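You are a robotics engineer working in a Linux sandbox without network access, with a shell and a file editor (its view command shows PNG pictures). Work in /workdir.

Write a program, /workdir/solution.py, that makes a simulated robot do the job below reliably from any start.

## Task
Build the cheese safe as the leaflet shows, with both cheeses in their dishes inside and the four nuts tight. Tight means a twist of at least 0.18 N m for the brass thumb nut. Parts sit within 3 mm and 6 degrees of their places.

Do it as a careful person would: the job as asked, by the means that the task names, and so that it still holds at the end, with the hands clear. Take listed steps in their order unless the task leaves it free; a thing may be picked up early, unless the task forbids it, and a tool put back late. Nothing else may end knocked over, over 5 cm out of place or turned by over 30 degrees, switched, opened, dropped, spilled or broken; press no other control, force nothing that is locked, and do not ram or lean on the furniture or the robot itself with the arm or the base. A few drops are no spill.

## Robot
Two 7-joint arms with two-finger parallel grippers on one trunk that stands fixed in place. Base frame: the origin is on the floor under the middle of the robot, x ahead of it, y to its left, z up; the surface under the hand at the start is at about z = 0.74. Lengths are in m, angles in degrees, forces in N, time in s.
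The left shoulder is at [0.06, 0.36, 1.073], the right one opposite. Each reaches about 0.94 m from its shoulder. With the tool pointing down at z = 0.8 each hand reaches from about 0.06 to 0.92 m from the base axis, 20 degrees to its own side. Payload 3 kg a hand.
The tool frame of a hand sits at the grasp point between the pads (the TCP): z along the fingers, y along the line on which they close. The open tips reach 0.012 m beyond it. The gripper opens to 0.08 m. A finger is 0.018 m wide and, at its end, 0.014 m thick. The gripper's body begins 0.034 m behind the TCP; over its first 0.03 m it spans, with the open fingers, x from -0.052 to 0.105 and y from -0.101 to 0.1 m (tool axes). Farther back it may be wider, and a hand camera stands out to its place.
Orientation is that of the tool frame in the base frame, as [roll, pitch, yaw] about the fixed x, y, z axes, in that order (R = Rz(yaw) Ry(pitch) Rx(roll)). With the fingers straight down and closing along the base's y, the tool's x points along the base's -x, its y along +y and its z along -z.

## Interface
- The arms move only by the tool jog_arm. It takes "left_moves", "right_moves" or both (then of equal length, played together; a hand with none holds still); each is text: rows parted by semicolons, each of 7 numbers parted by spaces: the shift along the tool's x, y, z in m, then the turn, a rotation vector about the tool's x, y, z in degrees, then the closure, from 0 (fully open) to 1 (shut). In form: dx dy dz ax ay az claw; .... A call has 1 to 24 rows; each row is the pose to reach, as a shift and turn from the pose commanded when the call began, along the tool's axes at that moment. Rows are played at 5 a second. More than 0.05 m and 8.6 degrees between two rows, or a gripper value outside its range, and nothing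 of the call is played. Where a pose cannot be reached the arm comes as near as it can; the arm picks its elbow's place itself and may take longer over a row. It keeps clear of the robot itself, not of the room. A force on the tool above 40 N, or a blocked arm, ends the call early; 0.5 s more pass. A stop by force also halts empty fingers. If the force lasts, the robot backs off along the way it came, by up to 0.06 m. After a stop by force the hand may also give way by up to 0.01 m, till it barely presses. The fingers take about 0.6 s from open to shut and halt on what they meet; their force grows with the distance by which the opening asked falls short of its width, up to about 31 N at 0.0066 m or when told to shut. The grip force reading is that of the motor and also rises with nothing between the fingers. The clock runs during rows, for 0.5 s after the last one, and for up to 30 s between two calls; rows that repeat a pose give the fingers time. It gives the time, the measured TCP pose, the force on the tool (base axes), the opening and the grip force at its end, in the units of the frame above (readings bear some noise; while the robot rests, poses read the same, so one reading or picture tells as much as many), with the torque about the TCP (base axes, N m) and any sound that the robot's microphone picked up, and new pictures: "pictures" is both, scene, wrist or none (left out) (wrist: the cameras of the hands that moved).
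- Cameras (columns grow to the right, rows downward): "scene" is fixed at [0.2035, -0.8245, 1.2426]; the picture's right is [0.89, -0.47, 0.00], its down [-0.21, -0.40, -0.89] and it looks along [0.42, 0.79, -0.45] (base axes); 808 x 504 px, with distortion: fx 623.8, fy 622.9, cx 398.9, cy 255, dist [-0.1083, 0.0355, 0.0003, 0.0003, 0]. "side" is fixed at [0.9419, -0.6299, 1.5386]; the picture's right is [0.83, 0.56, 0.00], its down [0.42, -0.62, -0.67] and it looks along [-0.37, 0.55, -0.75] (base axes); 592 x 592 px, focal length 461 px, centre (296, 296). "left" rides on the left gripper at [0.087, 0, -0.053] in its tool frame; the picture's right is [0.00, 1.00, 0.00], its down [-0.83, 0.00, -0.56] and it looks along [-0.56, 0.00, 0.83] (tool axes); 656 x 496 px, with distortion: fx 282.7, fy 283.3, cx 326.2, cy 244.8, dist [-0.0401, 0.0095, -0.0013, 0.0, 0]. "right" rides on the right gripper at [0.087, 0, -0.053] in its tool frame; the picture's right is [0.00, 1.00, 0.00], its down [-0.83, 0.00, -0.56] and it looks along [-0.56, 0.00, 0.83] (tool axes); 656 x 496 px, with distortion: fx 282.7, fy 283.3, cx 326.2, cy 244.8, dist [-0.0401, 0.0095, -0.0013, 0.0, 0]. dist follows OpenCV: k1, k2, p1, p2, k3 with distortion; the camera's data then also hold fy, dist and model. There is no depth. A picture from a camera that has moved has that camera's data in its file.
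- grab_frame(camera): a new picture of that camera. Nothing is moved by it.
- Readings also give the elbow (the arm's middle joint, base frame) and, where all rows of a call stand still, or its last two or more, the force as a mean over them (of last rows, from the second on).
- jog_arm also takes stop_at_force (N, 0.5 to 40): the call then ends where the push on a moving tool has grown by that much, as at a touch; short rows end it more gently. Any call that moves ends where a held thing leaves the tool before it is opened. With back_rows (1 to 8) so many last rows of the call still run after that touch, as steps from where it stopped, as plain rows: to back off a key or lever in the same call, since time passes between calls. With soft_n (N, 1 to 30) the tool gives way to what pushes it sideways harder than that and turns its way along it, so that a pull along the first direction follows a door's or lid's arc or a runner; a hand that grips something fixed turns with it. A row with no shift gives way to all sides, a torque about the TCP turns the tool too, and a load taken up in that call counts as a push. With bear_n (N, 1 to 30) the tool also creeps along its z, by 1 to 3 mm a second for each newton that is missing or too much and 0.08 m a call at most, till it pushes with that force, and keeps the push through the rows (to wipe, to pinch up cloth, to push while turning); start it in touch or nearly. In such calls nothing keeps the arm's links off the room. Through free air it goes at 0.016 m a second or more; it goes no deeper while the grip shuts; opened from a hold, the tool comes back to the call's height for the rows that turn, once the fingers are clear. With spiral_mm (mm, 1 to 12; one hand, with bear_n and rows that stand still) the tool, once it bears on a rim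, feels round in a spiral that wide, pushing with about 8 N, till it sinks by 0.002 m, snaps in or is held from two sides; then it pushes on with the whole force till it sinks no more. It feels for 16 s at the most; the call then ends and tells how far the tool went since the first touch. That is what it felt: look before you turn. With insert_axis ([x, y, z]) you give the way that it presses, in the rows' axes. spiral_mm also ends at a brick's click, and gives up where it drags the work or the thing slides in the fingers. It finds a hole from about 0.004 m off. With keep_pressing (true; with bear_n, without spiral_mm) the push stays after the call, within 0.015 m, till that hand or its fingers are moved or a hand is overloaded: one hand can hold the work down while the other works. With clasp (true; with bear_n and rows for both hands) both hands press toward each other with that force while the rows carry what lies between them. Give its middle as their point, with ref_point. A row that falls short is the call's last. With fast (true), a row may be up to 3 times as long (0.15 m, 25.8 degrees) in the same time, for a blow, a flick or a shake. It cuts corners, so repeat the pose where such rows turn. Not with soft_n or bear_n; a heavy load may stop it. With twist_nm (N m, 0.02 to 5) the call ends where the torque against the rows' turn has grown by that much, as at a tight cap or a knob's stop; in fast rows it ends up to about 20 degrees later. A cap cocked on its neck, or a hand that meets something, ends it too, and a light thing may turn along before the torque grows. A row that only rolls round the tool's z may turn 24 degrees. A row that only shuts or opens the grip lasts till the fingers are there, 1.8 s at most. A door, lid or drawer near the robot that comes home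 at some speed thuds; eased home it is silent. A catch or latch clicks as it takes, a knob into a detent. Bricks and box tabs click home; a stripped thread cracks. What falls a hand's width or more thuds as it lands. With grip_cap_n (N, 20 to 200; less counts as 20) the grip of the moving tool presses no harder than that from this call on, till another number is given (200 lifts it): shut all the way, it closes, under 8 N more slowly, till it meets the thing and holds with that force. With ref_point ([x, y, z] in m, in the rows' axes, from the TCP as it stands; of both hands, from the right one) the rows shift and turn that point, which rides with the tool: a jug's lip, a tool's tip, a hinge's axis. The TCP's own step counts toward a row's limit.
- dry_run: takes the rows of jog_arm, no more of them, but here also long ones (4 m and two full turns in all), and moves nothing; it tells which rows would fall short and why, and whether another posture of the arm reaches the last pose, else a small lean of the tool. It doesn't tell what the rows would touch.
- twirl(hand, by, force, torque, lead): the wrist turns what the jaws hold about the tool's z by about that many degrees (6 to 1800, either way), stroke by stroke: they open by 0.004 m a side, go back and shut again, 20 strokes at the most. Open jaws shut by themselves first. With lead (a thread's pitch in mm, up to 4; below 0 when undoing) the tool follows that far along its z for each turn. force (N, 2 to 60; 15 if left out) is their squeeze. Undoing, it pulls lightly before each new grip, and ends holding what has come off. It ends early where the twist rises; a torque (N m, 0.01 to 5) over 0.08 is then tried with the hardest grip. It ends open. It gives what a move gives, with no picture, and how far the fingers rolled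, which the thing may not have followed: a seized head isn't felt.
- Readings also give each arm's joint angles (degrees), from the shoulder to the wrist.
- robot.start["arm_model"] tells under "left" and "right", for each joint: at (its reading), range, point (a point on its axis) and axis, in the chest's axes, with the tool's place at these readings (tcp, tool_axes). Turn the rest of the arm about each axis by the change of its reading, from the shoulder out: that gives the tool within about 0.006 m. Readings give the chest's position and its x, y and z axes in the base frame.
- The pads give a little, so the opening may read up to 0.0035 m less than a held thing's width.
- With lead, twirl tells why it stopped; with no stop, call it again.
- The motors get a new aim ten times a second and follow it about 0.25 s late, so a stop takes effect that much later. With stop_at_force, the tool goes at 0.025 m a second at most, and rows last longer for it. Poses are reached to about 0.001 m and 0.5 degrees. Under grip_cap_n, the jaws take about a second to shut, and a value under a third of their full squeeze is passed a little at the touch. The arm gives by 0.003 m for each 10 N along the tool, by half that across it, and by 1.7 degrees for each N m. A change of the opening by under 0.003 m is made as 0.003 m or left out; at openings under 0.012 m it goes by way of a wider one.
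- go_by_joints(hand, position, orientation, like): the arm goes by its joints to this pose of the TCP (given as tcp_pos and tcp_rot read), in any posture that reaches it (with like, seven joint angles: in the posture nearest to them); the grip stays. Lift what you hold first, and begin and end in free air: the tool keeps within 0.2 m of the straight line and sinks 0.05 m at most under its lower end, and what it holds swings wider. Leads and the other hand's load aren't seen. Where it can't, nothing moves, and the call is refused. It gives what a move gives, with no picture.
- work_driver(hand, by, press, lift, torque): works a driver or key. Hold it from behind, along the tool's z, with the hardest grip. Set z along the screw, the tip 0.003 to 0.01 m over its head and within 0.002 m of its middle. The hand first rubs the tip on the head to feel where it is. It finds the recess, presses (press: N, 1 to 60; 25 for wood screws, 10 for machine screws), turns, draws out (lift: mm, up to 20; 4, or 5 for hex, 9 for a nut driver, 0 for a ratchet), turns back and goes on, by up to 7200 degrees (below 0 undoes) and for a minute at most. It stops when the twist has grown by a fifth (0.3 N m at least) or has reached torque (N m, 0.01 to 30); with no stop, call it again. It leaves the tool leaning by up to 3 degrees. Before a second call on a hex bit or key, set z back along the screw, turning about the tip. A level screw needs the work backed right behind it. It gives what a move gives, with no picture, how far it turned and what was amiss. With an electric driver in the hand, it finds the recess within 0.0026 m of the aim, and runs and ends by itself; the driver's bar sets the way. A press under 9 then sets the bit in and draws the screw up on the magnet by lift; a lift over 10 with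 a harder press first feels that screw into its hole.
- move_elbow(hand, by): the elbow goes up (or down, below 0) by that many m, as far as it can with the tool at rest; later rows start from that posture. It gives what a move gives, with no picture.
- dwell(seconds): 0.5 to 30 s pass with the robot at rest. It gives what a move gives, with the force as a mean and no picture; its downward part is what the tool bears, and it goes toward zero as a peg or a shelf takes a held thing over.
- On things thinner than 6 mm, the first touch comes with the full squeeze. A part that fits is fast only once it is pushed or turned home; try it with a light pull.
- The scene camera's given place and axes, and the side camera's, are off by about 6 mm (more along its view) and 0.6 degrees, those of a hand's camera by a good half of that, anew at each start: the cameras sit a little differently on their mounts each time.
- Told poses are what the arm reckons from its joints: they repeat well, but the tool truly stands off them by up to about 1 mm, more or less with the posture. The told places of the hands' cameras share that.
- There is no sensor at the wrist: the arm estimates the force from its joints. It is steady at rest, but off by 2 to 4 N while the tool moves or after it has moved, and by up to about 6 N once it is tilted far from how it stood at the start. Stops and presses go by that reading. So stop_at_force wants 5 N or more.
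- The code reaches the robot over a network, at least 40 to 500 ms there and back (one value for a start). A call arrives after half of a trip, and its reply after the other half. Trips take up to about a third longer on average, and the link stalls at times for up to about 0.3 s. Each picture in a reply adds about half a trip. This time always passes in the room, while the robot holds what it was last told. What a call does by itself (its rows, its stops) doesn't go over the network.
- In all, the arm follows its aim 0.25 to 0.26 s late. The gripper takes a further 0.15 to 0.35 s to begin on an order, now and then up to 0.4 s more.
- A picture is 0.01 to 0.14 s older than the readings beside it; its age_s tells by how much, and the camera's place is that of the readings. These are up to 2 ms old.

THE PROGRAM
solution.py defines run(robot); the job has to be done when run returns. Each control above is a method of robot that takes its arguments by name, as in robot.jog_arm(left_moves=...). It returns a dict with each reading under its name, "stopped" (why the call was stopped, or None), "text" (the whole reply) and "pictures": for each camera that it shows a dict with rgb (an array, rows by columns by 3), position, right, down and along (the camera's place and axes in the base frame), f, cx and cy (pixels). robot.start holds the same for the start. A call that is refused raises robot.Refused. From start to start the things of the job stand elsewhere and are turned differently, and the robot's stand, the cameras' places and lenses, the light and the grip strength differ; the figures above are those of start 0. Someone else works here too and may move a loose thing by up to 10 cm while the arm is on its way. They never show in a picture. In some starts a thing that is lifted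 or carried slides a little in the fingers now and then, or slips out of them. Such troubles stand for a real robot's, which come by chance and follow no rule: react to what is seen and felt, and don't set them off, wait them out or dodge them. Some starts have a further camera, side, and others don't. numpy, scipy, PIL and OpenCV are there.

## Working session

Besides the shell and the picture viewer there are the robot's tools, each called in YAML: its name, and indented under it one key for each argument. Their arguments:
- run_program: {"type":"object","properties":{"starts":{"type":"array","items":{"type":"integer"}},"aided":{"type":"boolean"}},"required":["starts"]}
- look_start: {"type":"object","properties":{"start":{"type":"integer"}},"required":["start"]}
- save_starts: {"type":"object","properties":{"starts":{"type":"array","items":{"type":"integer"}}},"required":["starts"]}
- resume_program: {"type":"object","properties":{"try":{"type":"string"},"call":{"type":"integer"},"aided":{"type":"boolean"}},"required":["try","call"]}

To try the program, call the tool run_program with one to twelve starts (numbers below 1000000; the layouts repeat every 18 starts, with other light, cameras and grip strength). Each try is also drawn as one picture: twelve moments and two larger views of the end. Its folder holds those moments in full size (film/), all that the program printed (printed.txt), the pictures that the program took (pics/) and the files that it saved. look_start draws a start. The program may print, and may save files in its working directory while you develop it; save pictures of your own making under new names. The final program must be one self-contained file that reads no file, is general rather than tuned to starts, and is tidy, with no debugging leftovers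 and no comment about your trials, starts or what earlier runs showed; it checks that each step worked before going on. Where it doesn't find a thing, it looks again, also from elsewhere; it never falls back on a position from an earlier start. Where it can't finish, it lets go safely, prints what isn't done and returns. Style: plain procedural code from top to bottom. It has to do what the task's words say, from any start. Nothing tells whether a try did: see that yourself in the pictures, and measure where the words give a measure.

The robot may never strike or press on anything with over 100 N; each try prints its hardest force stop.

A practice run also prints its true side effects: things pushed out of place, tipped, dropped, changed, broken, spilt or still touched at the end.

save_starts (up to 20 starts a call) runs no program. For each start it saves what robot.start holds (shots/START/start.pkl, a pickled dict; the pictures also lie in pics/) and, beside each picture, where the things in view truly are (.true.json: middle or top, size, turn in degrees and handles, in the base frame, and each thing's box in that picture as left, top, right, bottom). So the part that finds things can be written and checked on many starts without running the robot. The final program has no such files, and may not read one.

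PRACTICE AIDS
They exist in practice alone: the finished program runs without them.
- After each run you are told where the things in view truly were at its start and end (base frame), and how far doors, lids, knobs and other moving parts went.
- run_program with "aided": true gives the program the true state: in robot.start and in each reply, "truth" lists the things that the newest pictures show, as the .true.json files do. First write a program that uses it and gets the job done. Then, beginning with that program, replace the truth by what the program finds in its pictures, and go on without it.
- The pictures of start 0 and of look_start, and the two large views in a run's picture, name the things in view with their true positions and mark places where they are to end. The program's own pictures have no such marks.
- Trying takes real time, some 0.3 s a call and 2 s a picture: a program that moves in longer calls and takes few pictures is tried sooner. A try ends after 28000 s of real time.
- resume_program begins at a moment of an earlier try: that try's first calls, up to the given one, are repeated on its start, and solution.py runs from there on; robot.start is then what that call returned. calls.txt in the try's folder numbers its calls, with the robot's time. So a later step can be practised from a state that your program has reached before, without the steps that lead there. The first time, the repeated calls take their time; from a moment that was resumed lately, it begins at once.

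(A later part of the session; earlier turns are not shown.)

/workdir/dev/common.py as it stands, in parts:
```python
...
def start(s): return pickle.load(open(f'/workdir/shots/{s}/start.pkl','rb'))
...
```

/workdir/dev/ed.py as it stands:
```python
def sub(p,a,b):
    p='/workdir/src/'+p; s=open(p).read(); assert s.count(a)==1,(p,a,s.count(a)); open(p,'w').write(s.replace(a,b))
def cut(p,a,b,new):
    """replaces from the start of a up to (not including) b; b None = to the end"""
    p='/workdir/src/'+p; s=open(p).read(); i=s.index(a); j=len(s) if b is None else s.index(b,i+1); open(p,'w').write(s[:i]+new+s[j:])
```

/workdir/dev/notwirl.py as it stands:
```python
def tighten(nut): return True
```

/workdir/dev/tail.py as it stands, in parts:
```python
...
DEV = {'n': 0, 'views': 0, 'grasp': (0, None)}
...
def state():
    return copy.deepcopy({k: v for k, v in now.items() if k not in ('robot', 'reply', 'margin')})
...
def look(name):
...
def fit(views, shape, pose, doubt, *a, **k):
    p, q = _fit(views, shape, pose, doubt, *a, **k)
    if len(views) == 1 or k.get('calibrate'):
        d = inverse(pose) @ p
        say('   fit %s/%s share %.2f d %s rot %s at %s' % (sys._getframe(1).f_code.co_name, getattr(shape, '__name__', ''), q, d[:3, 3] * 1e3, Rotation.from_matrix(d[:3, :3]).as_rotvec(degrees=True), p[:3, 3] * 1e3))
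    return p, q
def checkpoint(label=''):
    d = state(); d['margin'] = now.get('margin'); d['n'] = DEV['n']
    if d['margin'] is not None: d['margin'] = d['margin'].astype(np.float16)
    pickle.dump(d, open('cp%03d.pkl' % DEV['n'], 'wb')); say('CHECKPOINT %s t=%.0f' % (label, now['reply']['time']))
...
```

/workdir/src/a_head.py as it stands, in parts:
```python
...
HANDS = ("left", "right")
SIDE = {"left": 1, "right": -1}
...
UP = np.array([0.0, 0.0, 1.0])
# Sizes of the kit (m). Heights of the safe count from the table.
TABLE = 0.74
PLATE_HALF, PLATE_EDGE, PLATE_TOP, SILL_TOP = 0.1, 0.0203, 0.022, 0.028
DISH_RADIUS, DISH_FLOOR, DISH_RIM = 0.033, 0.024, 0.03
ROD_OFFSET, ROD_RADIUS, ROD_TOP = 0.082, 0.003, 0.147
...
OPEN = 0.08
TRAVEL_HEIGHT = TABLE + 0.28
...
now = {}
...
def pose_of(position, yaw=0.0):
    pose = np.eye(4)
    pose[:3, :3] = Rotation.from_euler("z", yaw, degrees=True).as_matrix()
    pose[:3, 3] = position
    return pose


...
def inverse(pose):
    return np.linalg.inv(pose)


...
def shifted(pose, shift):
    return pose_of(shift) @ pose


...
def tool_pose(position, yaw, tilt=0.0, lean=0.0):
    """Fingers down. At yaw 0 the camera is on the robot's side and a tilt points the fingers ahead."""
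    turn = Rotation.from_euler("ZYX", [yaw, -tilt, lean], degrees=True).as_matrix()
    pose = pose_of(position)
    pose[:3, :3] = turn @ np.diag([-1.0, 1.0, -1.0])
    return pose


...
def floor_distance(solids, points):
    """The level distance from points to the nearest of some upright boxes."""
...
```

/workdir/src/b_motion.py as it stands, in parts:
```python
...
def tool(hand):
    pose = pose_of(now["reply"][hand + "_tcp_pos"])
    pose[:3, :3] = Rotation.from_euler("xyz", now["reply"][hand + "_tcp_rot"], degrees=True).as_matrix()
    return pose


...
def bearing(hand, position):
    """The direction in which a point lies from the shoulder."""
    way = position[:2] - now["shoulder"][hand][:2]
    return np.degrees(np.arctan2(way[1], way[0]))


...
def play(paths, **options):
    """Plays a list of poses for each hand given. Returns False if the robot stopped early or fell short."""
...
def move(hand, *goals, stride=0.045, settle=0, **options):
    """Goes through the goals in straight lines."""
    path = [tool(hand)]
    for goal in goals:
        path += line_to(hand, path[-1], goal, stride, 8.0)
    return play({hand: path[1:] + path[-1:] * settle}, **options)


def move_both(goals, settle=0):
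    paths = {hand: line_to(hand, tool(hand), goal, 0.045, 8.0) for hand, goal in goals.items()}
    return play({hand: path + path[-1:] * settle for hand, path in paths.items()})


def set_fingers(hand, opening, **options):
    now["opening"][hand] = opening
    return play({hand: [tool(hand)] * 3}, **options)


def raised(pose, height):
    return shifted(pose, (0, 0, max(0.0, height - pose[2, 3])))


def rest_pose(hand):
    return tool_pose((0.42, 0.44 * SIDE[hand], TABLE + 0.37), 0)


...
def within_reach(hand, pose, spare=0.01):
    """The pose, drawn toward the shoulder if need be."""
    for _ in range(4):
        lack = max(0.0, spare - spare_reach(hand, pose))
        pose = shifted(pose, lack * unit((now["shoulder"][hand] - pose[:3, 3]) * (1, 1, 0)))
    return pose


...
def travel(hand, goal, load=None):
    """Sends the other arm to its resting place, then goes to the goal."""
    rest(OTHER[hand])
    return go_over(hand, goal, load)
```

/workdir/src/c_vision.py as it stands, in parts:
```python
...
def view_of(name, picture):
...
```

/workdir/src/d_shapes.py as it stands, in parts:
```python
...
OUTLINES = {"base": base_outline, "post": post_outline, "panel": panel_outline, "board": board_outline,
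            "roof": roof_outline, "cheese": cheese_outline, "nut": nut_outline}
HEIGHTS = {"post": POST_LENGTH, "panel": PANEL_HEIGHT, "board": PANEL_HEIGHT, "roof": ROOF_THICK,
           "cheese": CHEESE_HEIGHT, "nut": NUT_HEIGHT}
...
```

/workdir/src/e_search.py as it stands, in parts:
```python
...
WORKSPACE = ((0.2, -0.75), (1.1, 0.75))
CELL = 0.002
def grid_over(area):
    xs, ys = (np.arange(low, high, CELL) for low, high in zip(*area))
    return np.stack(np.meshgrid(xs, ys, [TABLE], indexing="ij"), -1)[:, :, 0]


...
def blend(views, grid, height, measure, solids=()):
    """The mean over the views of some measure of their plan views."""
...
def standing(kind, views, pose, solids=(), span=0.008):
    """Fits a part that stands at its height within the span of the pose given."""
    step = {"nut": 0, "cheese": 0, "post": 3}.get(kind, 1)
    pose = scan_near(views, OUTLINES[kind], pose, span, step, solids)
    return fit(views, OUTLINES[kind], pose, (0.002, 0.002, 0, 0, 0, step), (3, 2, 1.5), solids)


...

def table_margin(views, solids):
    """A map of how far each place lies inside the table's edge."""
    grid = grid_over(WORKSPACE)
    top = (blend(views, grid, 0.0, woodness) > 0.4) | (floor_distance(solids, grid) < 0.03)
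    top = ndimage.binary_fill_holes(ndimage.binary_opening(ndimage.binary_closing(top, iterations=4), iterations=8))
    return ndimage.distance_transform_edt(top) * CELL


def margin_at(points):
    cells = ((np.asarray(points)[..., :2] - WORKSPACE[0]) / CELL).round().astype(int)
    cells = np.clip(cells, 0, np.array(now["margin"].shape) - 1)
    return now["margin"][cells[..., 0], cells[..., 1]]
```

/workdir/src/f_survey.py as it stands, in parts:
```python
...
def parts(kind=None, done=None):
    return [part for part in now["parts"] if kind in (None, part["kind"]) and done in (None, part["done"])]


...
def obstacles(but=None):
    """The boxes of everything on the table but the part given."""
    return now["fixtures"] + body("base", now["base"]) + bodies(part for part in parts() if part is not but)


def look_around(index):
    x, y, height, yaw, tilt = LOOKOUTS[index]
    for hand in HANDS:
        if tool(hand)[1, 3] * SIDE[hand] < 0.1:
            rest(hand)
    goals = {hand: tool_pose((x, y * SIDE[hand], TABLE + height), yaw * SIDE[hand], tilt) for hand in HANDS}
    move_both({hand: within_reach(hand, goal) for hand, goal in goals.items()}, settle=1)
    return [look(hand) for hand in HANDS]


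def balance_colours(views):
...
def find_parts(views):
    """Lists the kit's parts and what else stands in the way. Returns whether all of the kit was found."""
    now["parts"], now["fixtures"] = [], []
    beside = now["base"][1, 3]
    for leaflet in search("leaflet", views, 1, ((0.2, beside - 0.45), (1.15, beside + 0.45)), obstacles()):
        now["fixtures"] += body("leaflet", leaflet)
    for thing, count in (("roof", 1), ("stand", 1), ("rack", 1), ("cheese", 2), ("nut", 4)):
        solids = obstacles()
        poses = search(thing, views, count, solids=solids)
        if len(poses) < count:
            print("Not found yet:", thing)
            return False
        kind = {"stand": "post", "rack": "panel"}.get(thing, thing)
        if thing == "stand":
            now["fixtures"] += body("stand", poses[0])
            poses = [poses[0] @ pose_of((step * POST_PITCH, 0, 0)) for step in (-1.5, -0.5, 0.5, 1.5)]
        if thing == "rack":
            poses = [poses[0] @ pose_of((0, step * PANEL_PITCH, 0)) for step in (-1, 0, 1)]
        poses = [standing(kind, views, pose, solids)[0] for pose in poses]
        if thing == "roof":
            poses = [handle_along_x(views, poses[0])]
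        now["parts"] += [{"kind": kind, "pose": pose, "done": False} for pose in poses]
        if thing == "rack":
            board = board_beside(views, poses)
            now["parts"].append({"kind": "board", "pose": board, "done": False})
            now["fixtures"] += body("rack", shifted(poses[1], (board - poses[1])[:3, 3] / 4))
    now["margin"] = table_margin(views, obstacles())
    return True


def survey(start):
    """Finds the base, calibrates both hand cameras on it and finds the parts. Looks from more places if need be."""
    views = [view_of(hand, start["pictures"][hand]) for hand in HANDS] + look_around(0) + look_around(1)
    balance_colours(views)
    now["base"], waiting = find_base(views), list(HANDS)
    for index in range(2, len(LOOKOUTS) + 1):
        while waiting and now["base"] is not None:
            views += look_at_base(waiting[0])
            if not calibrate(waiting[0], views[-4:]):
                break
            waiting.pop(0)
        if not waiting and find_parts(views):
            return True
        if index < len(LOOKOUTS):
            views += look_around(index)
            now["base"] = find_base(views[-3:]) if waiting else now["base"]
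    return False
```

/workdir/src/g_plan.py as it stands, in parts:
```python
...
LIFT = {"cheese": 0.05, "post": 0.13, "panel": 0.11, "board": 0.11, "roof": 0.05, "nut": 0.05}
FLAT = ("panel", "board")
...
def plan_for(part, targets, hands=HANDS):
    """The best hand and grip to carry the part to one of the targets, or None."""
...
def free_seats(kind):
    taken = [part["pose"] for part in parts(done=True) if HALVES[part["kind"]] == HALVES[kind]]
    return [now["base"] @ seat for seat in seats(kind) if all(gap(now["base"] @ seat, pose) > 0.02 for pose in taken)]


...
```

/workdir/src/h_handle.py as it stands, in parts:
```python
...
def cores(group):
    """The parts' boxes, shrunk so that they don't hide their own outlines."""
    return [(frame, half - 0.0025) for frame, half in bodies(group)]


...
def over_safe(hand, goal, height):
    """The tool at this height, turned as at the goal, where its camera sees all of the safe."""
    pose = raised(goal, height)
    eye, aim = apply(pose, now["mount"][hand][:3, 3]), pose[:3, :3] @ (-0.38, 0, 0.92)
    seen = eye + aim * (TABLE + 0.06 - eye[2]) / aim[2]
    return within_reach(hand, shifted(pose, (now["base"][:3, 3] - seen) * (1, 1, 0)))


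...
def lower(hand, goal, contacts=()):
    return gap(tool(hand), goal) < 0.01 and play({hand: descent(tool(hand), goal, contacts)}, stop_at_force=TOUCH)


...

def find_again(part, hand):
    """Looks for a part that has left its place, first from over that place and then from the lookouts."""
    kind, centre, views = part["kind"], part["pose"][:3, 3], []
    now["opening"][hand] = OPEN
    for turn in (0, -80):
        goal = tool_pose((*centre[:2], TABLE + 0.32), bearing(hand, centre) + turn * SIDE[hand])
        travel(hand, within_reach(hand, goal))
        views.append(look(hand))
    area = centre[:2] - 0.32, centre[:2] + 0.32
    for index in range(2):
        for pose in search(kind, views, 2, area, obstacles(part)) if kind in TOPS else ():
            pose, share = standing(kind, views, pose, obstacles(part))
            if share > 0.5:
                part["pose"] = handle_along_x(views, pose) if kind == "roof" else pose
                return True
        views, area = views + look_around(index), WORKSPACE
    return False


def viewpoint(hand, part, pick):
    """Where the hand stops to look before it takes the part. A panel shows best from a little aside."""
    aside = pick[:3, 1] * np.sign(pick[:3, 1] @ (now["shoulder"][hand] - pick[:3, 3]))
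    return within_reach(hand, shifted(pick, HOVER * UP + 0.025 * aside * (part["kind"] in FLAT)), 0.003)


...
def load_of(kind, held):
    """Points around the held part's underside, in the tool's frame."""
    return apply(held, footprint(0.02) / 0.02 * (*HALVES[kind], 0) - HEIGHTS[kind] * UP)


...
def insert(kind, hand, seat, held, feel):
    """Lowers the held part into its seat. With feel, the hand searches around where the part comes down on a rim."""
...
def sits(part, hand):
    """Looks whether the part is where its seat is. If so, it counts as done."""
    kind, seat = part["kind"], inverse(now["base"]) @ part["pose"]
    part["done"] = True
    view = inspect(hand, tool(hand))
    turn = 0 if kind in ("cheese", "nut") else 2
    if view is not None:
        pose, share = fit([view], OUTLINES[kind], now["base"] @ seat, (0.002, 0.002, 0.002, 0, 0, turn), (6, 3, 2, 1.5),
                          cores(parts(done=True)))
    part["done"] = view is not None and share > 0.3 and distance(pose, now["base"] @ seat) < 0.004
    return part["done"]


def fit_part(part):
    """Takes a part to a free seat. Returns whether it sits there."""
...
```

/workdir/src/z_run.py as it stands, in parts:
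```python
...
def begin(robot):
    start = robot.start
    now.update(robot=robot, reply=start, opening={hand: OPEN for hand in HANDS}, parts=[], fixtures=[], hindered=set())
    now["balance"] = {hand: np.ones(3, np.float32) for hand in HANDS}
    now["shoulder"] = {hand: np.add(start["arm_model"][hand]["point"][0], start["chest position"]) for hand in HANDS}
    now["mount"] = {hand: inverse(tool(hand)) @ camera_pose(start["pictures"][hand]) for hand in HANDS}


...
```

View /workdir/dev/v.png

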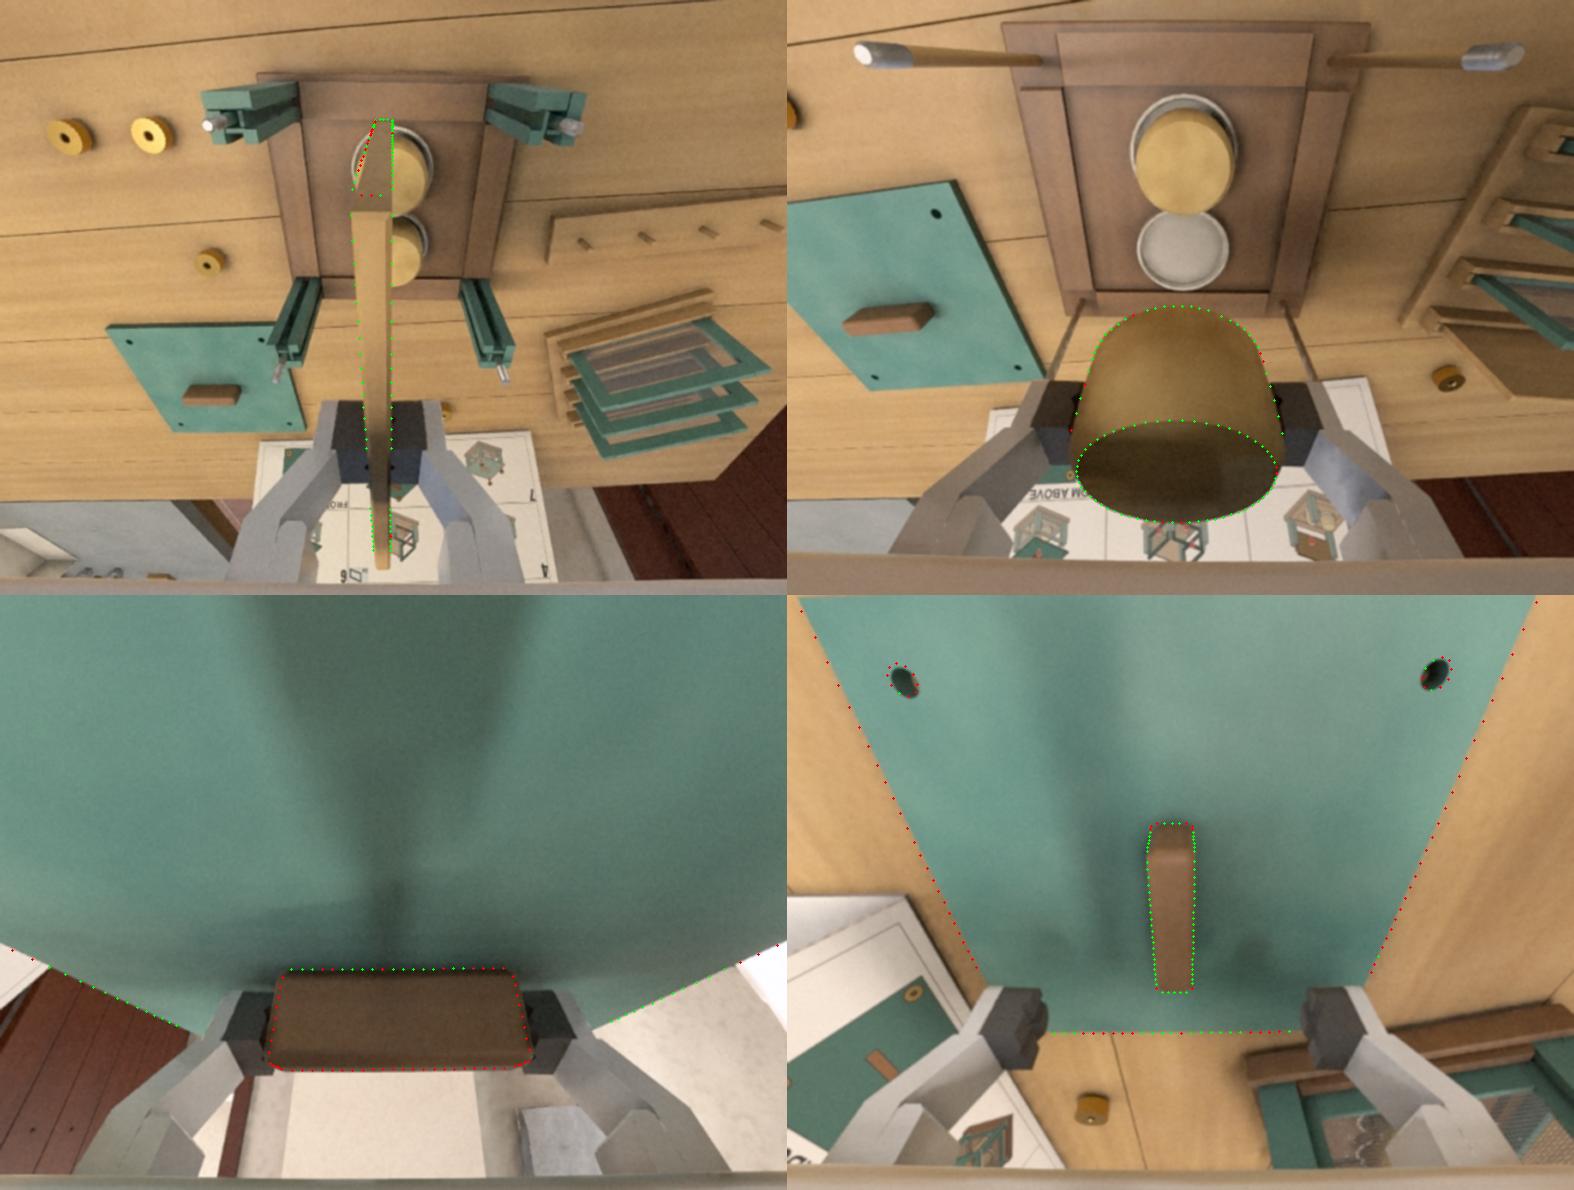

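```bash
cd /workdir && python3 - <<'E'
import sys; sys.path.insert(0,'dev')
from ed import *
# table ends, walls, rest pose
cut('e_search.py','def table_margin','def margin_at','''def find_table(views, solids=()):
    """Maps how far each place lies inside the table's edge, and notes how far the table goes to each side."""
    grid = grid_over(WORKSPACE)
    top = (blend(views, grid, 0.0, woodness) > 0.4) | (floor_distance(solids, grid) < 0.03)
    top = ndimage.binary_fill_holes(ndimage.binary_opening(ndimage.binary_closing(top, iterations=4), iterations=8))
    now["margin"] = ndimage.distance_transform_edt(top) * CELL
    across = grid[0, top.mean(0) > 0.2, 1]
    now["ends"] = {hand: np.max(across * SIDE[hand], initial=NEAREST_END) for hand in HANDS}


''')
sub('a_head.py','TABLE = 0.74\n','TABLE, NEAREST_END = 0.74, 0.47\n')
sub('b_motion.py','''def rest_pose(hand):
    return tool_pose((0.42, 0.44 * SIDE[hand], TABLE + 0.37), 0)
''','''def off_the_walls(pose):
    """The pose, drawn in from the table's ends, where a wall may stand."""
    y = pose[1, 3]
    return shifted(pose, (0, np.clip(y, 0.15 - now["ends"]["right"], now["ends"]["left"] - 0.15) - y, 0))


def rest_pose(hand):
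    return off_the_walls(tool_pose((0.42, 0.44 * SIDE[hand], TABLE + 0.37), 0))
''')
sub('f_survey.py','''    move_both({hand: within_reach(hand, goal) for hand, goal in goals.items()}, settle=1)''','''    move_both({hand: within_reach(hand, off_the_walls(goal)) for hand, goal in goals.items()}, settle=1)''')
sub('f_survey.py','''    now["margin"] = table_margin(views, obstacles())
''','''    find_table(views, obstacles())
    for hand, end in now["ends"].items():
        now["fixtures"].append((pose_of((0.6, (end + 0.22) * SIDE[hand], TABLE)), np.array([0.8, 0.2, 1.0])))
''')
sub('f_survey.py','''    views = [view_of(hand, start["pictures"][hand]) for hand in HANDS] + look_around(0) + look_around(1)
    balance_colours(views)
''','''    views = [view_of(hand, start["pictures"][hand]) for hand in HANDS]
    move_both({hand: within_reach(hand, off_the_walls(raised(tool(hand), TABLE + 0.33))) for hand in HANDS})
    views += look_around(0) + look_around(1)
    balance_colours(views)
    find_table(views)
''')
sub('z_run.py','''    now["balance"] =''','''    now["ends"] = {hand: NEAREST_END for hand in HANDS}
    now["balance"] =''')
# roof height free, panel length fixed in sits
sub('e_search.py','''(0.002, 0.002, 0, 0, 0, step), (3, 2, 1.5), solids)''','''(0.002, 0.002, 0.001 * (kind == "roof"), 0, 0, step), (3, 2, 1.5), solids)''')
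sub('h_handle.py','''        pose, share = fit([view], OUTLINES[kind], now["base"] @ seat, (0.002, 0.002, 0.002, 0, 0, turn), (6, 3, 2, 1.5),
                          cores(parts(done=True)))''','''        doubt = (0.002 * (kind not in FLAT), 0.002, 0.002, 0, 0, turn)
        pose, share = fit([view], OUTLINES[kind], now["base"] @ seat, doubt, (6, 3, 2, 1.5), cores(parts(done=True)))''')
sub('h_handle.py','''def find_again(''','''def look_over(hand, centre):
    """Three views of a place, from all around it."""
    views, now["opening"][hand] = [], OPEN
    for turn in (0, 115, -115):
        pose = tool_pose((*centre[:2], TRAVEL_HEIGHT), bearing(hand, centre) + (turn - 45) * SIDE[hand])
        travel(hand, within_reach(hand, off_the_walls(pose @ pose_of((0.03, 0, 0))), 0.02))
        views.append(look(hand))
    return views


def find_again(''')
E
cat > dev/dropper.py <<'E'

# ===== synthetic slips: DROP = function(kind, count) -> seconds after the grasp or None =====
class Dropper:
    def __init__(s, r): s._r = r; s.start = r.start; s.Refused = r.Refused; s.due = None; s.t = r.start['time']; s.count = {}; s.last = r.start
    def __getattr__(s, name):
        f = getattr(s._r, name)
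        def g(**k):
            r = s.jog(**k) if name == 'jog_arm' else f(**k)
            if 'time' in r: s.t = r['time']; s.last = r
            return r
        return g
    def jog(s, **k):
        hs = [h for h in HANDS if h + '_moves' in k]; h = hs[0]; rows = [x.split() for x in k[h + '_moves'].split(';')]
        if s.due and s.due[0] == h and float(rows[-1][6]) < 0.99: s.due = None
        if s.due and s.due[0] == h and len(hs) == 1 and 'stop_at_force' not in k and 'bear_n' not in k and s.due[1] < s.t + 0.2 * len(rows) + 0.3:
            i = int(np.clip((s.due[1] - s.t - 0.3) / 0.2, 0, len(rows) - 1)); s.due = None
            rows = (rows + [list(rows[-1]) for _ in range(3)])[:i + 3]
            for x in rows[i:]: x[6] = '%.4f' % max(0, 1 - (s.last[h + '_gripper_width'] + 0.007) / OPEN)
            s._r.jog_arm(**{h + '_moves': ';'.join(map(' '.join, rows))}); DEV['n'] += 1
            r = dict(s._r.jog_arm(**{h + '_moves': '0 0 0 0 0 0 1'})); r['stopped'] = 'FAKE: the held thing left the tool'
            return r
        r = s._r.jog_arm(**k)
        if 'grip_cap_n' in k and r[h + '_gripper_width'] > 0.003 and DEV.get('kind') != 'base':
            kind = DEV.get('kind'); s.count[kind] = s.count.get(kind, 0) + 1; t = DROP(kind, s.count[kind])
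            if t is not None: s.due = (h, r['time'] + t)
        return r
_run2 = run
def run(robot):
    global RNG
    RNG = np.random.default_rng(int(robot.start['pictures'].get('left', {'rgb': np.zeros(1)})['rgb'].sum()) if robot.start.get('pictures') else 1)
    _run2(Dropper(robot))
E
cat > dev/e21.py <<'E'
def DROP(kind, n): return RNG.uniform(1.3, 8.0) if DEV.get('dropping') else None
def drop_one(part):
    kind = part['kind']; DEV['dropping'] = True; DEV['kind'] = kind
    plan = plan_for(part, free_seats(kind))
    if plan is None: return
    hand = plan['hand']; now['opening'][hand] = OPEN
    travel(hand, viewpoint(hand, part, part['pose'] @ plan['pick'])); view = look(hand)
    pose, share = standing(kind, [view], part['pose'], obstacles(part), 0.003 if kind == 'board' else 0.008)
    if share < 0.35: return
    part['pose'] = pose; goal = pose @ plan['pick']; now['opening'][hand] = plan['grip']['opening']
    if not (move(hand, shifted(goal, 0.025 * UP), settle=2) and lower(hand, goal)): return
    set_fingers(hand, 0.0, grip_cap_n=20 if kind == 'cheese' else 200)
    if move(hand, shifted(goal, 0.03 * UP), stride=0.01) and move(hand, shifted(goal, LIFT[kind] * UP)):
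        above = shifted(plan['target'] @ inverse(plan['held']), (ROD_TOP + HEIGHTS[kind] - plan['target'][2, 3] + TABLE + 0.036) * UP)
        if travel(hand, over_safe(hand, above, TABLE + 0.26 * (kind == 'nut')), load_of(kind, plan['held'])) and move(hand, above): play({hand: [tool(hand)] * 20})
    part['pose'] = tool(hand) @ plan['held']; DEV['dropping'] = False
    now['opening'][hand] = OPEN
    views = look_over(hand, part['pose'][:3, 3])
    now['parts'] = [p for p in now['parts'] if p is not part]
    d = dict(views=[dict(v, rgb=v['rgb'].astype(np.float16)) for v in views], now=state(), part=part, truth=DEV.get('truth'))
    pickle.dump(d, open('drop%03d_%s.pkl' % (DEV['n'], kind), 'wb')); checkpoint('dropped ' + kind)
def build():
    odd = RNG.random() < 0.5
    drop_one(parts('nut')[0]); drop_one(parts('cheese')[0]); DEV['dropping'] = False; fit_part(parts('cheese', False)[0])
    for i, p in enumerate(parts('post', False)):
        DEV['dropping'] = False
        drop_one(p) if i == (0 if odd else 2) else fit_part(p)
    drop_one(parts('board')[0]); drop_one(parts('panel')[0 if odd else 1]); drop_one(parts('nut')[0])
    return []
def arrange(): pass
E
dev/build.sh dev dev/notwirl.py dev/dropper.py dev/e21.py
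```

```text
1757 solution.py
```

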